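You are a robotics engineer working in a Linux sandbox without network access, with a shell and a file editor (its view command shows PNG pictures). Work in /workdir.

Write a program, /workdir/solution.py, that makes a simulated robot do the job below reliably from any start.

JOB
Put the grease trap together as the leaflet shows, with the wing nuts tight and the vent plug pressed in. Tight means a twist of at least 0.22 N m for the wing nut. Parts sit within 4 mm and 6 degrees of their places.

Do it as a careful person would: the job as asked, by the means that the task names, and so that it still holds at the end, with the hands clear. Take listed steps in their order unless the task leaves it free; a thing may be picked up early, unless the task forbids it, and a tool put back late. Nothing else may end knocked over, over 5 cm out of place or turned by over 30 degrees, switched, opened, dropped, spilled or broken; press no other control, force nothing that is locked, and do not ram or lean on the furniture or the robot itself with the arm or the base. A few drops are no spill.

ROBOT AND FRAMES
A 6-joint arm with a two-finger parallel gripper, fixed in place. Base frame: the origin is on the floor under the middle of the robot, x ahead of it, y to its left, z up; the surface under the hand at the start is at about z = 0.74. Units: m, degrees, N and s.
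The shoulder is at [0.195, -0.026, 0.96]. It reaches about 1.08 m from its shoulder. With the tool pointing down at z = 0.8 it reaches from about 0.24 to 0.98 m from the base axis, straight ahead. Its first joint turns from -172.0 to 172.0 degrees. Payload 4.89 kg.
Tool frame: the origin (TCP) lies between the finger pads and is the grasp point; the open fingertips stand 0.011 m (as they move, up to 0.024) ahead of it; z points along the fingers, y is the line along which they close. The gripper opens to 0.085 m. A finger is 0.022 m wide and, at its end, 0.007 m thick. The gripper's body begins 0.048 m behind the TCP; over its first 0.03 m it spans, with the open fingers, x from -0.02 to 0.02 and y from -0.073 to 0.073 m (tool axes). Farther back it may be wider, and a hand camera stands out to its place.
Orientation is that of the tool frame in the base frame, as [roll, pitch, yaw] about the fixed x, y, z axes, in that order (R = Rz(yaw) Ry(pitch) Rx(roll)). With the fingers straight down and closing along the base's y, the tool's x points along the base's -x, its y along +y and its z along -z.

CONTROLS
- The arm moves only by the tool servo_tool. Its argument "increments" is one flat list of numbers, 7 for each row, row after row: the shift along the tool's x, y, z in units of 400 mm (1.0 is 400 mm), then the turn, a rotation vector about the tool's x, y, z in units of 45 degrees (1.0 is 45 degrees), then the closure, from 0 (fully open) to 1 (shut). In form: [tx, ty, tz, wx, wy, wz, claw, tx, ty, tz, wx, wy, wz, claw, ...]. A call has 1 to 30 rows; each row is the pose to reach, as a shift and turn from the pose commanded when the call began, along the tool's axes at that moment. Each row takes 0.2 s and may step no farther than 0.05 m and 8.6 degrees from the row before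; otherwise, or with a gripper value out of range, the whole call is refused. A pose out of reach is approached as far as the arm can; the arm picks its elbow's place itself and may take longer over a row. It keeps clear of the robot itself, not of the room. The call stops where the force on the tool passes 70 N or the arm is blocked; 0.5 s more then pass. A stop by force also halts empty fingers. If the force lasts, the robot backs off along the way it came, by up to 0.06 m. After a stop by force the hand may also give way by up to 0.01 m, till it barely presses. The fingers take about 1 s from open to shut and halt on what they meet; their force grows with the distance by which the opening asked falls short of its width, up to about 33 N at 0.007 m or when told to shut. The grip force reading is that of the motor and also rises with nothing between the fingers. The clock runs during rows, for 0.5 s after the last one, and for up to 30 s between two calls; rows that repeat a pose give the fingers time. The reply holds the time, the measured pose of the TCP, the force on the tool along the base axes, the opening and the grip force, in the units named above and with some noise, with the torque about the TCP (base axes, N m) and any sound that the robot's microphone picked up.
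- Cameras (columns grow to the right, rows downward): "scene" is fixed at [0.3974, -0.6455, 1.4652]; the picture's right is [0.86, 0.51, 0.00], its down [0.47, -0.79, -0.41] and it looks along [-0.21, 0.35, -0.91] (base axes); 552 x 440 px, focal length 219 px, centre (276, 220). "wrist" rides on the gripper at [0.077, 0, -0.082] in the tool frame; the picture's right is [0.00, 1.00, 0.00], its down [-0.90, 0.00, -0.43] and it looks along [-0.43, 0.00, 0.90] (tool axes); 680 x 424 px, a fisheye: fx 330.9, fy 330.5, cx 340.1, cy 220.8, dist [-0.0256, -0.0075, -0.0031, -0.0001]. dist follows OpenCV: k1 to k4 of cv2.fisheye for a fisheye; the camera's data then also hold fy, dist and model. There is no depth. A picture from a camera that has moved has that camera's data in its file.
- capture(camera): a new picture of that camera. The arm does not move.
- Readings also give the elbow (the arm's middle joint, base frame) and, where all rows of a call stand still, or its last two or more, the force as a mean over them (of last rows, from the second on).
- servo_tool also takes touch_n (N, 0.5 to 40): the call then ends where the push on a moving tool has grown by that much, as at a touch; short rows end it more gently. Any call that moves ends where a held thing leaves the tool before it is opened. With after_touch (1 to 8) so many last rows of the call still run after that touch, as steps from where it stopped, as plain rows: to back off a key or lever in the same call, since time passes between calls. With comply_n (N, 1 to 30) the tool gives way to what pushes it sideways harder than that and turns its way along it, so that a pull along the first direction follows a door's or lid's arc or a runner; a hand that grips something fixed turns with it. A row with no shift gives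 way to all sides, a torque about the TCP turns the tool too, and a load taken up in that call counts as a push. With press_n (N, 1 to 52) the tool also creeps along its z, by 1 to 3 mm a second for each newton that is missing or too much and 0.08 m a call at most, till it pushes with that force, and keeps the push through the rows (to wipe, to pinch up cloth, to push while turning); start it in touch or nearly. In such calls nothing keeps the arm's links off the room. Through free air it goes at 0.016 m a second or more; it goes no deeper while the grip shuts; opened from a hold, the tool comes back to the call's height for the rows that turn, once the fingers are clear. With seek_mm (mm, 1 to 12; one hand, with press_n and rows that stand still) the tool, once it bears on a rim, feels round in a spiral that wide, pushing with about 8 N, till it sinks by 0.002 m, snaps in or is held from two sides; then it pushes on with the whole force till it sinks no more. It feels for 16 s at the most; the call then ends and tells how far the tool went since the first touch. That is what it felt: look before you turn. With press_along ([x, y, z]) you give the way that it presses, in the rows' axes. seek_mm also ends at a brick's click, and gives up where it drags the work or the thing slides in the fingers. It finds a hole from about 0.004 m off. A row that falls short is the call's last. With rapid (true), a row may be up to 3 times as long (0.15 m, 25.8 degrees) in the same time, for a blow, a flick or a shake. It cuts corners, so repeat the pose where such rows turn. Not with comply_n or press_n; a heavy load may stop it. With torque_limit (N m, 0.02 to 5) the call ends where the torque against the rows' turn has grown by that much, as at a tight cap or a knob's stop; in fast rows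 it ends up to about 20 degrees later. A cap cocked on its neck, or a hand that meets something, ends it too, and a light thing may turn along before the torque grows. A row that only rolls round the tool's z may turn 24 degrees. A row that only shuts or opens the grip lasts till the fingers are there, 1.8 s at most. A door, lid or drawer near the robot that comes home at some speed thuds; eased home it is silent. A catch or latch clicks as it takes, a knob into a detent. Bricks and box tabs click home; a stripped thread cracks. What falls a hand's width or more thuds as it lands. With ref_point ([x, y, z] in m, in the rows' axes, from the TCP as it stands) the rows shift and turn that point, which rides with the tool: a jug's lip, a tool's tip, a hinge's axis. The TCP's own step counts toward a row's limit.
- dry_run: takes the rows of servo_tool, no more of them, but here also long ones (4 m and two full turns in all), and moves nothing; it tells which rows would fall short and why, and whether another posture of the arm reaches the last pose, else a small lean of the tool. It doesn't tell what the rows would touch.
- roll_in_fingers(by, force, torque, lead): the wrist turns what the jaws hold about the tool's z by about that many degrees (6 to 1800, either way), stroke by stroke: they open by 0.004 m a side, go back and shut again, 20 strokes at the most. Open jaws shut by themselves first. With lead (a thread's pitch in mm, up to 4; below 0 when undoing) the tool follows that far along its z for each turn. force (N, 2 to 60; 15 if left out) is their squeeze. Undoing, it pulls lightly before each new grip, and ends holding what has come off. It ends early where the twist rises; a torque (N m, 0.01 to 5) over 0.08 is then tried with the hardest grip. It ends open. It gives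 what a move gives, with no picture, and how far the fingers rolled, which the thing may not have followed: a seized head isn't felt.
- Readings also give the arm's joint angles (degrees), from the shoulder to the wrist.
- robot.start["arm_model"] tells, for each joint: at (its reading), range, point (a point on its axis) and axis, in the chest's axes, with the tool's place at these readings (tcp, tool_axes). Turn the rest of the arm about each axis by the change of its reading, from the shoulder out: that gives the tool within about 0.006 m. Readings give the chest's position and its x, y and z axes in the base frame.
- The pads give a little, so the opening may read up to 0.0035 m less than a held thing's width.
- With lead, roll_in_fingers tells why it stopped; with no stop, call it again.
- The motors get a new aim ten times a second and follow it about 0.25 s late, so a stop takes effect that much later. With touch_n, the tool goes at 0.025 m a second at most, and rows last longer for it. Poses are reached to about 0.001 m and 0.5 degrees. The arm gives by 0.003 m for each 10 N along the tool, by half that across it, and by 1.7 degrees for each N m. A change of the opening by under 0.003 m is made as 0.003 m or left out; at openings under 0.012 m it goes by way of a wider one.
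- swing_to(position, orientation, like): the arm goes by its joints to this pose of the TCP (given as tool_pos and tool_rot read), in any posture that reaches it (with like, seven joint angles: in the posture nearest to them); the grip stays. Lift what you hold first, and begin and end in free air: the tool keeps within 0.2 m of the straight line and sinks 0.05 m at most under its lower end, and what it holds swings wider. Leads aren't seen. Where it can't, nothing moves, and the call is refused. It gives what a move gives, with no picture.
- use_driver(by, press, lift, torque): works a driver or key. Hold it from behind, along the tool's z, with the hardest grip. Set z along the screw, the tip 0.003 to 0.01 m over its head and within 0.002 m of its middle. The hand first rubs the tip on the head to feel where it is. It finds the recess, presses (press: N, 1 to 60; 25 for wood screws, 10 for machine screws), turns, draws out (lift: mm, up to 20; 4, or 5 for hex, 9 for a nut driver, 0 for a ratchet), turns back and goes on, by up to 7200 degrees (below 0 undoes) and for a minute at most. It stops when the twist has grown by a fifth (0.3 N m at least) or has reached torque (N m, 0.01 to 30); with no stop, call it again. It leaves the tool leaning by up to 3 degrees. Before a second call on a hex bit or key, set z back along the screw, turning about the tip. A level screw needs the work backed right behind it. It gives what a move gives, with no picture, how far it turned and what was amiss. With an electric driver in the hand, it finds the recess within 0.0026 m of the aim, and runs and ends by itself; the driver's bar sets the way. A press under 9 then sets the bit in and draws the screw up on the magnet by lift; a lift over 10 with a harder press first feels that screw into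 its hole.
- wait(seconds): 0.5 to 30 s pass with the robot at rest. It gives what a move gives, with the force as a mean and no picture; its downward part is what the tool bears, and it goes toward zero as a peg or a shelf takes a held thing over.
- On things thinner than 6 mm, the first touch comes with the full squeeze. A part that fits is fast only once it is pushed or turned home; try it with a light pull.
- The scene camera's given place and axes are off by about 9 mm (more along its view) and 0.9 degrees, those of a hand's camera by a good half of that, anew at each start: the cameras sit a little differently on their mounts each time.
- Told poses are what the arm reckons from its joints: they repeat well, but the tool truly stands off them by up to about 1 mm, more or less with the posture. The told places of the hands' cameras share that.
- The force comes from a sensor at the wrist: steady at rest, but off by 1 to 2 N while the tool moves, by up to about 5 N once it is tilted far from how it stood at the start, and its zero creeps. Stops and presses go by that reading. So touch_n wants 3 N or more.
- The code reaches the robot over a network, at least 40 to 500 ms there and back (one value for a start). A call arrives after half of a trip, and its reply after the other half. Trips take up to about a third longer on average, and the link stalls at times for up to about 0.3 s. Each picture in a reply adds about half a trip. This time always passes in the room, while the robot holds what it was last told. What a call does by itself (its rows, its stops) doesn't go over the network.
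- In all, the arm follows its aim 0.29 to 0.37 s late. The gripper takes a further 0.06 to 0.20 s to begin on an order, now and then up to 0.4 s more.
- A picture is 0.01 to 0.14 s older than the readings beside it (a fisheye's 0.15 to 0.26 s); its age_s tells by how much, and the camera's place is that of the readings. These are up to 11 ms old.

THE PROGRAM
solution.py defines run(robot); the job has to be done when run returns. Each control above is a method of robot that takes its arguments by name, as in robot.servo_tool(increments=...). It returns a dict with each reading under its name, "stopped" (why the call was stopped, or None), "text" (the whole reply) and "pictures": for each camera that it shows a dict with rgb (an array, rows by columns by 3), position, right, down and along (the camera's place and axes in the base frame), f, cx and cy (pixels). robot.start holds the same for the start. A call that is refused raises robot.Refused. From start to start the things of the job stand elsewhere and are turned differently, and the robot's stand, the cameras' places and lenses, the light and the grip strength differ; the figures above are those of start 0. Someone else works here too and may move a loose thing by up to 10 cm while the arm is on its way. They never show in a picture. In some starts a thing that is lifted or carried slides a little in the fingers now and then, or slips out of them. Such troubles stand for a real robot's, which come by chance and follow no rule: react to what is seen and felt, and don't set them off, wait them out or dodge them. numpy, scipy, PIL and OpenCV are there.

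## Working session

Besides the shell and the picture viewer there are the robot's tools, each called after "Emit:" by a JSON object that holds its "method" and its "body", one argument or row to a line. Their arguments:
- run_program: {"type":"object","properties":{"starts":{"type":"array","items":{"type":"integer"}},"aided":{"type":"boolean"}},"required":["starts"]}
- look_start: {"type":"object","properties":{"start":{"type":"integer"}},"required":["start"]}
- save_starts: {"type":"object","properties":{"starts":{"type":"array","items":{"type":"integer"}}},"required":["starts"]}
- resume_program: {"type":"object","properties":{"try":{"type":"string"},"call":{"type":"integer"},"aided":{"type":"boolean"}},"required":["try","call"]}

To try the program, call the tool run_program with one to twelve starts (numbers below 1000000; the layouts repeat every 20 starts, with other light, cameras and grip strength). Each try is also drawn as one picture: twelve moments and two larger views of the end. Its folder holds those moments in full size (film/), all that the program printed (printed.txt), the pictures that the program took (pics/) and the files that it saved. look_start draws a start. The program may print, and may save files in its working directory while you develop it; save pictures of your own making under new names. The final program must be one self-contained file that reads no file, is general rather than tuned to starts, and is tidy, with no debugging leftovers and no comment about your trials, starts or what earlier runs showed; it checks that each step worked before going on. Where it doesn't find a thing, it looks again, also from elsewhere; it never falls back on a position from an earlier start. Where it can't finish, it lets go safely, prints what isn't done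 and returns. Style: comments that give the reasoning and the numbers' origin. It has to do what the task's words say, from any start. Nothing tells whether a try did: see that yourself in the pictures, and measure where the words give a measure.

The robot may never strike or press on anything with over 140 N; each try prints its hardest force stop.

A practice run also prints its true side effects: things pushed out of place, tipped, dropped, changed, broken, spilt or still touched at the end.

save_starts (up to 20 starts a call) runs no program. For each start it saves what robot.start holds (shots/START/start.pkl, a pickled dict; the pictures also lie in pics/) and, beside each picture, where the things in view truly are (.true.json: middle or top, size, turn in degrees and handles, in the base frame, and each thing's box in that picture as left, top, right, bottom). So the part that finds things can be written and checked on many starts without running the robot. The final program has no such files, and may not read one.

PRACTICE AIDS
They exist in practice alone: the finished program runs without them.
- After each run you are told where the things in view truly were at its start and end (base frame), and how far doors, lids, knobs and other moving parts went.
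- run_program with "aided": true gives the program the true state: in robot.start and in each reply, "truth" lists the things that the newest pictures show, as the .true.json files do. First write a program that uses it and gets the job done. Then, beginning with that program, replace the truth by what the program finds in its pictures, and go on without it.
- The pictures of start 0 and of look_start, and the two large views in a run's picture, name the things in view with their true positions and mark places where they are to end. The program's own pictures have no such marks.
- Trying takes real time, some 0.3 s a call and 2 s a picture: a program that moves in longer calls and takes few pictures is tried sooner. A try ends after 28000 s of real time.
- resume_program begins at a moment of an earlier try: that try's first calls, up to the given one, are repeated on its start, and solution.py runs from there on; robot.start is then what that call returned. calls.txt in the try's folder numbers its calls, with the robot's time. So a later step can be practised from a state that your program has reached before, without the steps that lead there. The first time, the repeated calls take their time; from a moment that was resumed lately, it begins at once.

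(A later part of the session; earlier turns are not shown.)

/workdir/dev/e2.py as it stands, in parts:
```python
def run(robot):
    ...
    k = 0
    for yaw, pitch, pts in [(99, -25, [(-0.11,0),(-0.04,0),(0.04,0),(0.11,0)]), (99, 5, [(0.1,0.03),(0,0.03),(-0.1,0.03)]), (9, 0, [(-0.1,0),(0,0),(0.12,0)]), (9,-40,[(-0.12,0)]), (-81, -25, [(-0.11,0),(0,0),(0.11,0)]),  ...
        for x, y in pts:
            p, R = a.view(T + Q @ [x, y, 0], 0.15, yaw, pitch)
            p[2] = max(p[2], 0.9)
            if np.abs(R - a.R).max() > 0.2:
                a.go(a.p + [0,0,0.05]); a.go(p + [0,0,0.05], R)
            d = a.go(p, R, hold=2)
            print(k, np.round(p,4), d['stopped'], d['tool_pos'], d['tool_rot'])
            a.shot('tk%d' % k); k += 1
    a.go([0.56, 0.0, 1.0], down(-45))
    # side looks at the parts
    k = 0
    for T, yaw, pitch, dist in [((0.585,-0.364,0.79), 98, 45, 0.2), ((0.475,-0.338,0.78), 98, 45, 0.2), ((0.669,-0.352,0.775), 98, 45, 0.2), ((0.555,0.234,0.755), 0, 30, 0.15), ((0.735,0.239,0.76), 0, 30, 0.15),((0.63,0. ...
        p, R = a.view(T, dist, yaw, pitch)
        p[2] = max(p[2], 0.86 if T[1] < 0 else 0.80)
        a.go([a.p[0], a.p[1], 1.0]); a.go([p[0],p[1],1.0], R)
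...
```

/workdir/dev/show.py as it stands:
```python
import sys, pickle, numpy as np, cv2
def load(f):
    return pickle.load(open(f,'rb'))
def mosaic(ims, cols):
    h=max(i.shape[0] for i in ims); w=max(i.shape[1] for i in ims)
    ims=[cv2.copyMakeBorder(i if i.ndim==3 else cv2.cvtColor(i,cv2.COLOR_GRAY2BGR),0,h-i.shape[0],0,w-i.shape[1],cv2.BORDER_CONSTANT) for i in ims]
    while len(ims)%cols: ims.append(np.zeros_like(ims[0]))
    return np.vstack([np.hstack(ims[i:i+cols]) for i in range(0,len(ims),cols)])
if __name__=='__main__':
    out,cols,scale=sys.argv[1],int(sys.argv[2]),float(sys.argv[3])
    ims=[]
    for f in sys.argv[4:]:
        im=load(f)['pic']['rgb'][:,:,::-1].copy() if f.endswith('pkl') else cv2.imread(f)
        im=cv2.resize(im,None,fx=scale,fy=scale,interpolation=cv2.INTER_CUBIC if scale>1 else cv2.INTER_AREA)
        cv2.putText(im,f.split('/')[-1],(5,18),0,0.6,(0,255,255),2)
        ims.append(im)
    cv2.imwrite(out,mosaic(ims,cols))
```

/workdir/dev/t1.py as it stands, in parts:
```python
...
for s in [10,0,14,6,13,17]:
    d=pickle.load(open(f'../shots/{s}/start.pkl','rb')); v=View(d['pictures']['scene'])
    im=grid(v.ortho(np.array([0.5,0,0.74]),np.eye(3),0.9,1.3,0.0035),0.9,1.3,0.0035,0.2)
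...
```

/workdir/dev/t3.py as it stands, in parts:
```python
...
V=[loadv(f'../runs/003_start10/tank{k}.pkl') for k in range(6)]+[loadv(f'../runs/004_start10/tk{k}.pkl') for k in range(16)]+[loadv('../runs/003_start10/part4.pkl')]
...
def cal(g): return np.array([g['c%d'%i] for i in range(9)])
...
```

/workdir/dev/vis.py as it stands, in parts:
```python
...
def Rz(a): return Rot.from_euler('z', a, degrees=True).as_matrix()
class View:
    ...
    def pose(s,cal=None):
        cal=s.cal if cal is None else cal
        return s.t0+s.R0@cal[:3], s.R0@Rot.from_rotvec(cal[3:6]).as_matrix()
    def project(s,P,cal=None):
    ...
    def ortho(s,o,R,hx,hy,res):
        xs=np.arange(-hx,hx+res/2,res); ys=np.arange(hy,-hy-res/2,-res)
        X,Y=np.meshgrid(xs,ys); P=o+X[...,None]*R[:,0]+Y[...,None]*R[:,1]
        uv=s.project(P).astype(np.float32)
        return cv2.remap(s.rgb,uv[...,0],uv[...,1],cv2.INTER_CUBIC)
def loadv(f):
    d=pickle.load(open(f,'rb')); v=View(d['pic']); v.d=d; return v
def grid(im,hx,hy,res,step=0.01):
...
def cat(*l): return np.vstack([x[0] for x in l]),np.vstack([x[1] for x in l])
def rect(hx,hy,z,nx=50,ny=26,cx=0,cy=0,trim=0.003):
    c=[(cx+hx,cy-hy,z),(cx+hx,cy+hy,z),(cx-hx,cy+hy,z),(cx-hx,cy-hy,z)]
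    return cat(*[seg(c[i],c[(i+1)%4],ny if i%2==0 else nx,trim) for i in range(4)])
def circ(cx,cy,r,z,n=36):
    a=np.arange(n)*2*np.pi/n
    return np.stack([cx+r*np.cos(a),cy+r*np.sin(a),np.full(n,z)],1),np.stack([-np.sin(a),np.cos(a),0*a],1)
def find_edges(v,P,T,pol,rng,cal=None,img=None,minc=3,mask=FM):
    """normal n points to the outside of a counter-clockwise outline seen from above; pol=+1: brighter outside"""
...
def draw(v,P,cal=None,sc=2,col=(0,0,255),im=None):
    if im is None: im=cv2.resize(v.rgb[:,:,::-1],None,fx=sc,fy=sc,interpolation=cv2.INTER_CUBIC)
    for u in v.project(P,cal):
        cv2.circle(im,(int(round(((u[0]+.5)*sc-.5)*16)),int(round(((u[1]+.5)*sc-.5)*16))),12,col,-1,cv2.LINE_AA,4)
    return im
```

View /workdir/v/a.png

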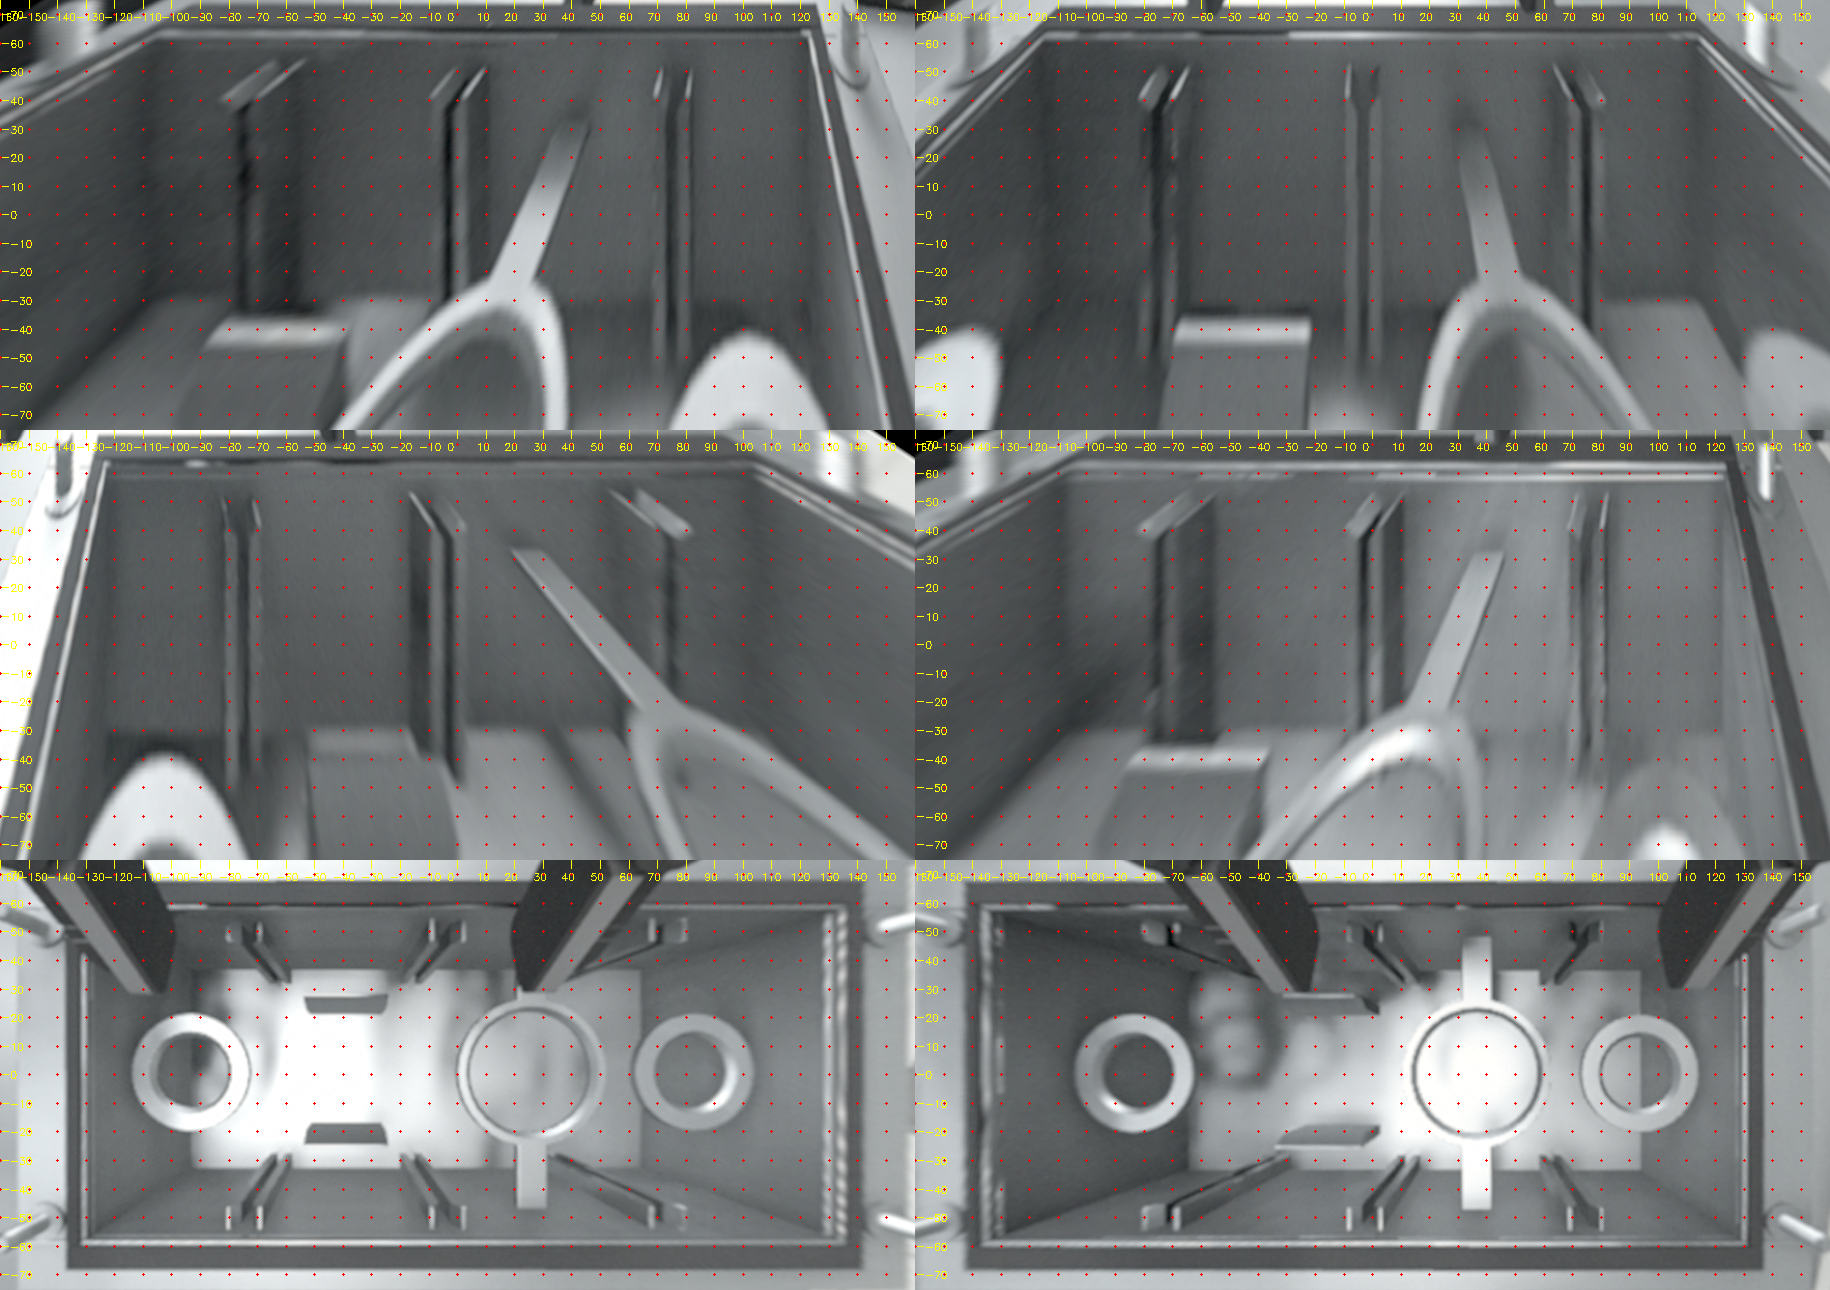

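```bash
cd /workdir/dev; cat > t5.py <<'EOF'
from t3 import *
G=pickle.load(open('G10.pkl','rb'))
for v in V: v.cal=cal(G)
R=Rz(G['yaw']); O=np.array([G['x'],G['y'],0])
def gam(im,g=0.7): return (255*(im/255.)**g).astype(np.uint8)
def tile(v,o,Q,h=0.03,res=0.00015): return grid(gam(v.ortho(o,Q,h,h,res)),h,h,res,0.005)
def facing(v,o):
    t,_=v.pose(); d=o-t; d[2]=0; d/=np.linalg.norm(d); return np.stack([[d[1],-d[0],0],[0,0,1],-d],1)
ims=[tile(V[6],O+R@[-0.102,0,0.8195],R),tile(V[9],O+R@[0.102,0,0.8195],R),tile(V[8],O+R@[0.036,0,0.8195],R,0.04,0.0002),tile(V[7],O+R@[-0.039,0,0.79],R,0.04,0.0002)]
for k,x,y in [(6,-0.138,-0.05),(9,0.138,0.05),(12,-0.138,0.05),(15,0.138,0.05)]:
    o=O+R@[x,y,0.86]; ims.append(tile(V[k],o,facing(V[k],o),0.02,0.0001))
def L(f):
    v=loadv('../runs/'+f+'.pkl'); v.cal=cal(G); return v
for f,o in [('004_start10/sd4',(0.675,0.237,0.755)),('004_start10/sd3',(0.555,0.234,0.755)),('004_start10/sd4',(0.735,0.239,0.755))]:
    v=L(f); o=np.array(o); ims.append(tile(v,o,facing(v,o),0.025,0.000125))
ims.append(tile(L('003_start10/part6'),np.array([0.485,0.188,0.756]),Rz(-160),0.025,0.000125))
cv2.imwrite('../v/a.png',mosaic(ims,4))
EOF
python3 t5.py
```

```text
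(no output)
```

View /workdir/v/a.png

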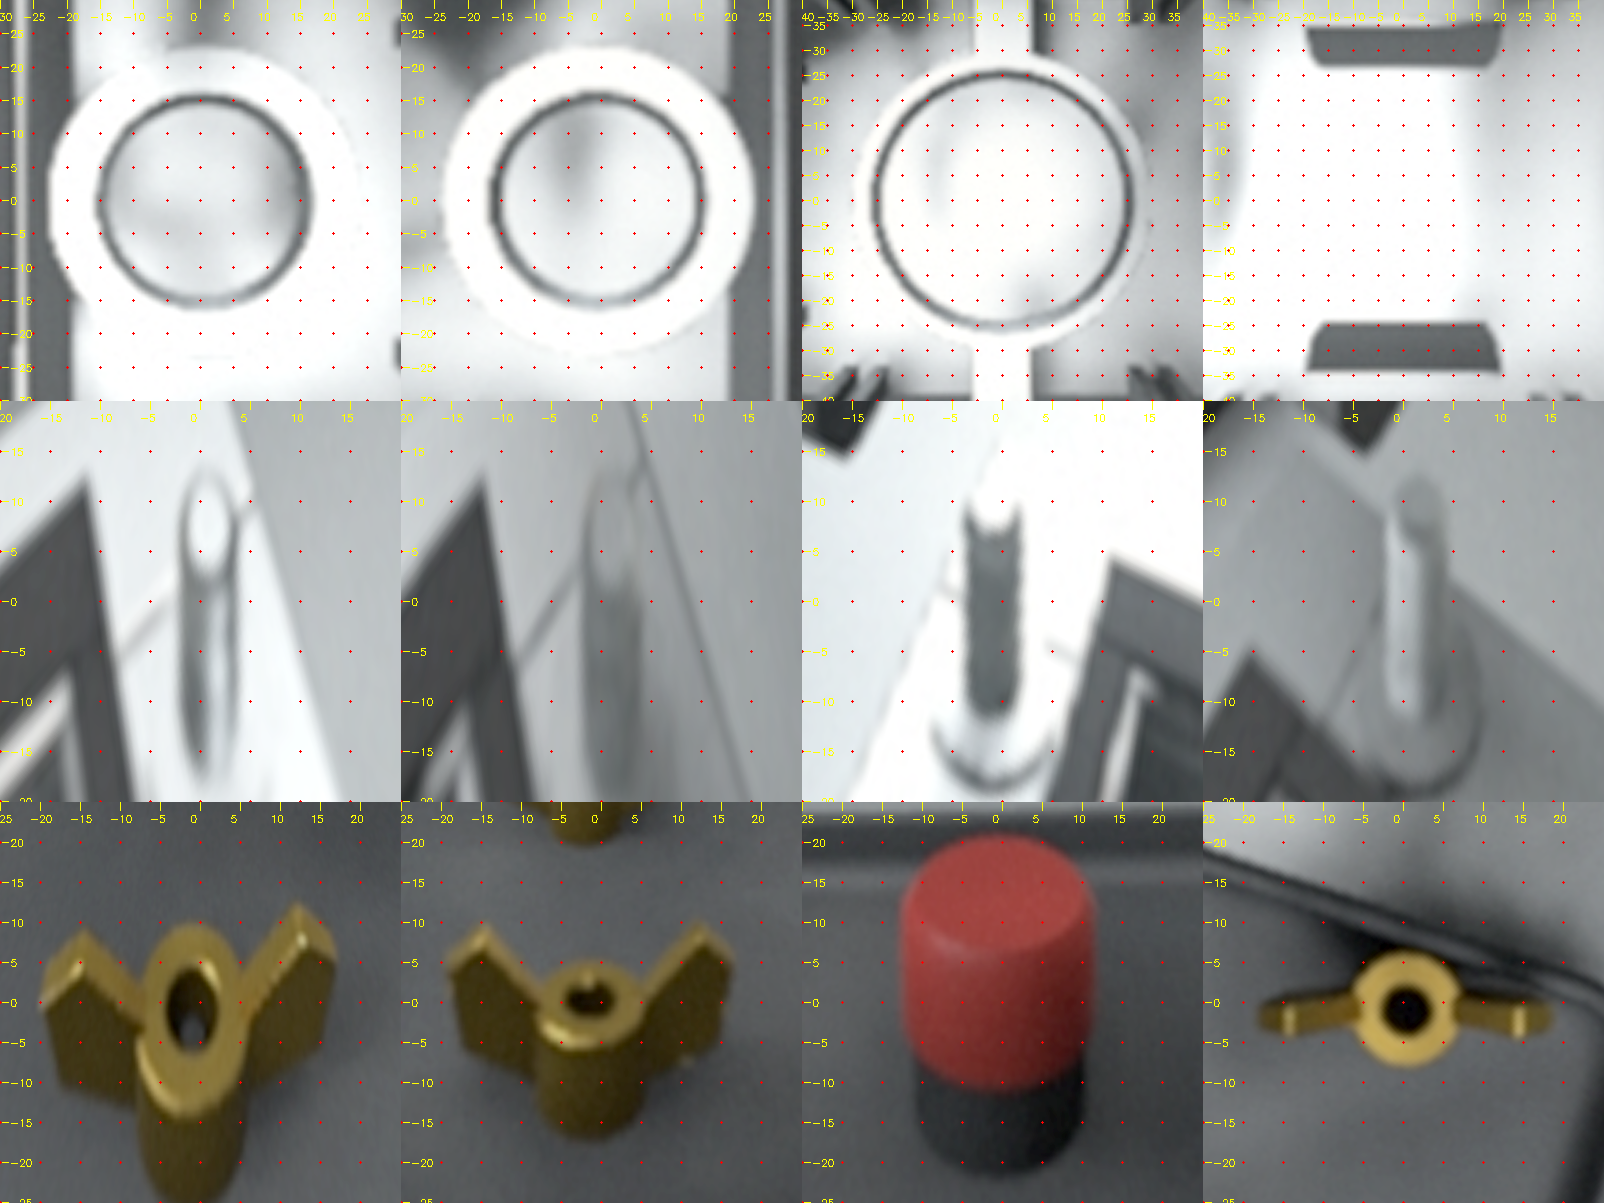

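```bash
cd /workdir/dev; cat > t6.py <<'EOF'
from vis import *
import t3
G=pickle.load(open('G10.pkl','rb')); CAL=t3.cal(G)
def L(f):
    v=loadv('../runs/'+f+'.pkl'); v.cal=CAL; return v
def gfit(V,g,mod,stages,imgf=None):
    for free,rngs in stages:
      free=free.split() if free else list(g)
      for rng in rngs:
        def M(g):
            l=mod(g); P,T=cat(*[x[0] for x in l]); pol=np.concatenate([np.full(len(x[0][0]),x[1]) for x in l])
            R=Rot.from_euler('xyz',[g.get('rx',0),g.get('ry',0),g.get('yaw',0)],degrees=True).as_matrix()
            return P@R.T+[g['x'],g['y'],g['z']],T@R.T,pol
        P,T,pol=M(g); E=[find_edges(v,P,T,pol,rng,img=imgf(v) if imgf else None) for v in V]
        def res(x):
            h=dict(g); h.update(zip(free,x)); P=M(h)[0]
            return np.concatenate([((v.project(P[e[2]])-e[0][e[2]])*e[1][e[2]]).sum(1) for v,e in zip(V,E)])
        r=least_squares(res,[g[k] for k in free],loss='cauchy',f_scale=max(0.4,rng/5),x_scale='jac',max_nfev=20)
        g.update(zip(free,r.x))
    print(len(r.fun),'med %.2f'%np.median(np.abs(r.fun)),{k:round(float(g[k]),4) for k in g})
    return M(g)[0]
if __name__=='__main__':
    V=[L('003_start10/part5'),L('004_start10/sd5'),L('004_start10/sd6'),L('004_start10/sd7'),L('003_start10/part7')]
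    g=dict(x=0.565,y=0.389,z=0.756,yaw=-9,rx=0,ry=0,hx=0.148,hy=0.072,sx=0.138,sy=0.05,sr=0.004,vx=0.08,vr=0.007,vR=0.011,vz=0.008,bx=0.045,by=0.008,bz=0.031,bc=0.0)
    def lid(g): return [(rect(g['hx'],g['hy'],0),-1)]+[(circ(a*g['sx'],b*g['sy'],g['sr'],0,12),1) for a in(-1,1) for b in (-1,1)]+[(circ(g['vx'],0,g['vr'],g['vz'],20),1),(circ(g['vx'],0,g['vR'],g['vz'],20),0)]
    P=gfit(V,g,lid,[('x y z yaw rx ry',[8,5,3]),('vx vr vR vz sx sy sr',[8,6,4,3]),('x y z yaw rx ry hx hy sx sy sr vx vr vR vz',[3,2,2])])
    def hd(g): return [(rect(g['bx'],g['by'],g['bz'],20,4,cx=g['bc']),1)]
    P2=gfit(V[:2],g,hd,[('bx by bc',[6,4,3])])
    ims=[draw(v,np.vstack([P,P2]),sc=1.3) for v in V[1:4:2]]
    V=[L('003_start10/part%d'%k) for k in range(4)]
    g=dict(x=0.475,y=-0.338,z=0.809,R=0.0275,r=0.022)
    P=[gfit(V,g,lambda g:[(circ(0,0,g['R'],0),-1),(circ(0,0,g['r'],0),1)],[('',[4,3,2,2])])]
    for x,y,z in [(0.585,-0.364,0.828),(0.669,-0.352,0.798)]:
        g=dict(x=x,y=y,z=z,R=0.017,r=0.01)
        P.append(gfit(V,g,lambda g:[(circ(0,0,g['R'],0),-1),(circ(0,0,g['r'],0),1)],[('',[4,3,2,2])]))
    g=dict(x=0.461,y=-0.234,z=0.834,yaw=-82,R=0.028,r=0.026)
    P.append(gfit(V,g,lambda g:[(rect(g['R'],g['R'],0,12,12),-1),(rect(g['r'],g['r'],0,12,12),1)],[('',[4,3,2,2])]))
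    for x,y in [(0.668,-0.232),(0.549,-0.247),(0.608,-0.24)]:
        g=dict(x=x,y=y,z=0.839,yaw=8,a=0.0015,b=0.0535)
        P.append(gfit(V,g,lambda g:[(rect(g['a'],g['b'],0,2,20,trim=0.0008),-1)],[('',[4,3,2,2])]))
    ims+=[draw(v,np.vstack(P),sc=1.3) for v in V[:3:2]]
    cv2.imwrite('../v/a.png',mosaic(ims,2))
EOF
python3 t6.py
```

```text
732 med 0.26 {'x': 0.5642, 'y': 0.3903, 'z': 0.7562, 'yaw': -8.9756, 'rx': 1.0483, 'ry': 0.6336, 'hx': 0.148, 'hy': 0.0717, 'sx': 0.1378, 'sy': 0.0478, 'sr': 0.0041, 'vx': 0.0845, 'vr': 0.0072, 'vR': 0.0072, 'vz': 0.008, 'bx': 0.045, 'by': 0.008, 'bz': 0.031, 'bc': 0.0}
70 med 0.27 {'x': 0.5642, 'y': 0.3903, 'z': 0.7562, 'yaw': -8.9756, 'rx': 1.0483, 'ry': 0.6336, 'hx': 0.148, 'hy': 0.0717, 'sx': 0.1378, 'sy': 0.0478, 'sr': 0.0041, 'vx': 0.0845, 'vr': 0.0072, 'vR': 0.0072, 'vz': 0.008, 'bx': 0.0434, 'by': 0.0073, 'bz': 0.031, 'bc': 0.0008}
199 med 0.12 {'x': 0.4748, 'y': -0.337, 'z': 0.8084, 'R': 0.0275, 'r': 0.0212}
239 med 0.12 {'x': 0.5841, 'y': -0.3628, 'z': 0.8274, 'R': 0.0181, 'r': 0.0107}
202 med 0.13 {'x': 0.6684, 'y': -0.3515, 'z': 0.7974, 'R': 0.0181, 'r': 0.0105}
262 med 0.14 {'x': 0.4608, 'y': -0.2329, 'z': 0.8334, 'yaw': -82.4349, 'R': 0.0282, 'r': 0.0257}
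67 med 0.11 {'x': 0.6679, 'y': -0.2352, 'z': 0.8389, 'yaw': 7.6761, 'a': 0.0018, 'b': 0.0483}
163 med 0.20 {'x': 0.5483, 'y': -0.2465, 'z': 0.8387, 'yaw': 7.6282, 'a': 0.0016, 'b': 0.0537}
148 med 0.22 {'x': 0.6078, 'y': -0.2385, 'z': 0.8387, 'yaw': 7.604, 'a': 0.0016, 'b': 0.0536}
```

View /workdir/v/a.png

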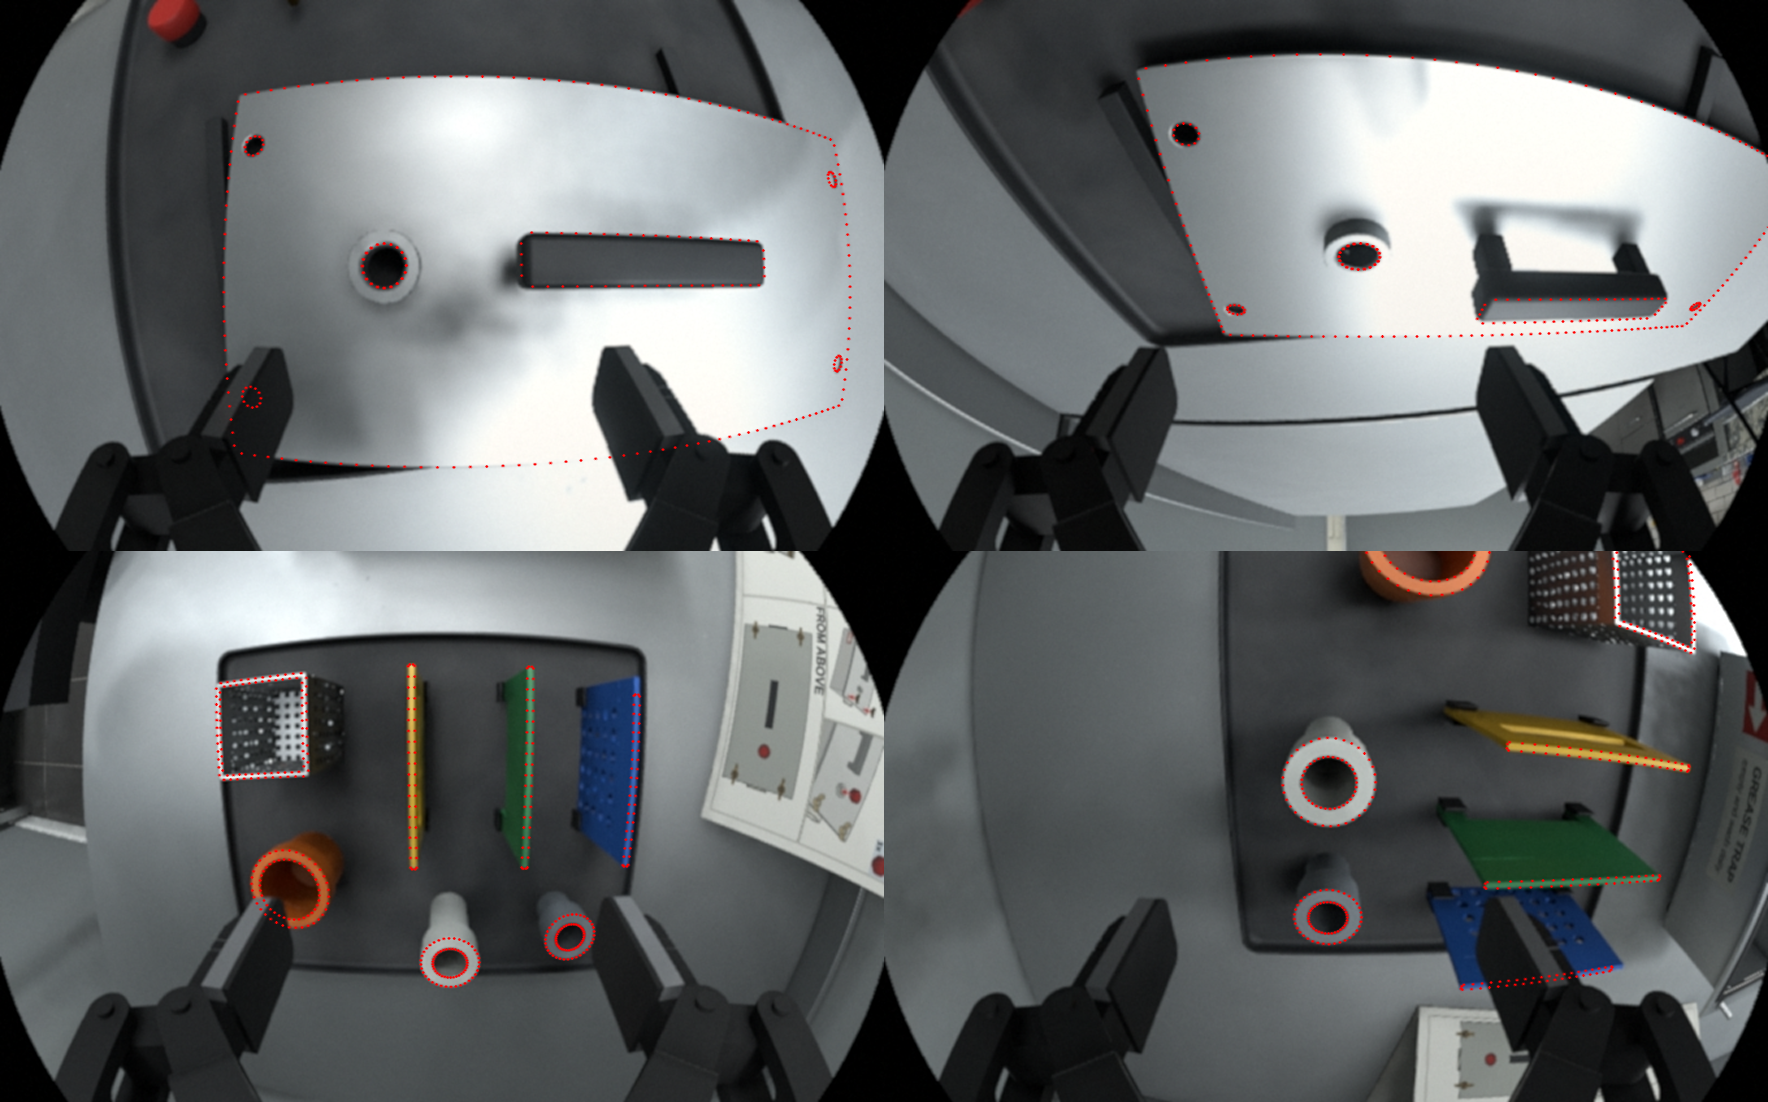

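```bash
cd /workdir/dev; cat > t7.py <<'EOF'
from vis import *
ims=[]
for s,pl in [(7,'xz'),(8,'xz'),(12,'xz'),(4,'xz'),(17,'yz'),(9,'yz'),(11,'yz'),(15,'xz')]:
    d=pickle.load(open(f'../shots/{s}/start.pkl','rb')); v=View(d['pictures']['scene'])
    p=np.array(d['tool_pos'])
    Q=np.array([[-1,0,0],[0,0,1],[0,1,0]]).T if pl=='xz' else np.array([[0,1,0],[0,0,1],[1,0,0]]).T
    im=v.ortho(p+[0,0,0.1],Q,0.14,0.16,0.0007)
    im=grid((255*(im/255.)**0.6).astype(np.uint8),0.14,0.16,0.0007,0.02)
    cv2.putText(im,f'{s} {pl} {np.round(v.t0-p,2)}',(30,450),0,0.5,(0,255,0),1); ims.append(im)
cv2.imwrite('../v/a.png',mosaic(ims,4))
EOF
python3 t7.py; cd ..; R=runs/004_start10; python3 dev/show.py v/b.png 3 0.8 $R/claw2.pkl $R/claw4.pkl $R/claw6.pkl $R/claw8.pkl $R/claw9.pkl $R/claw10.pkl
```

```text
(no output)
```

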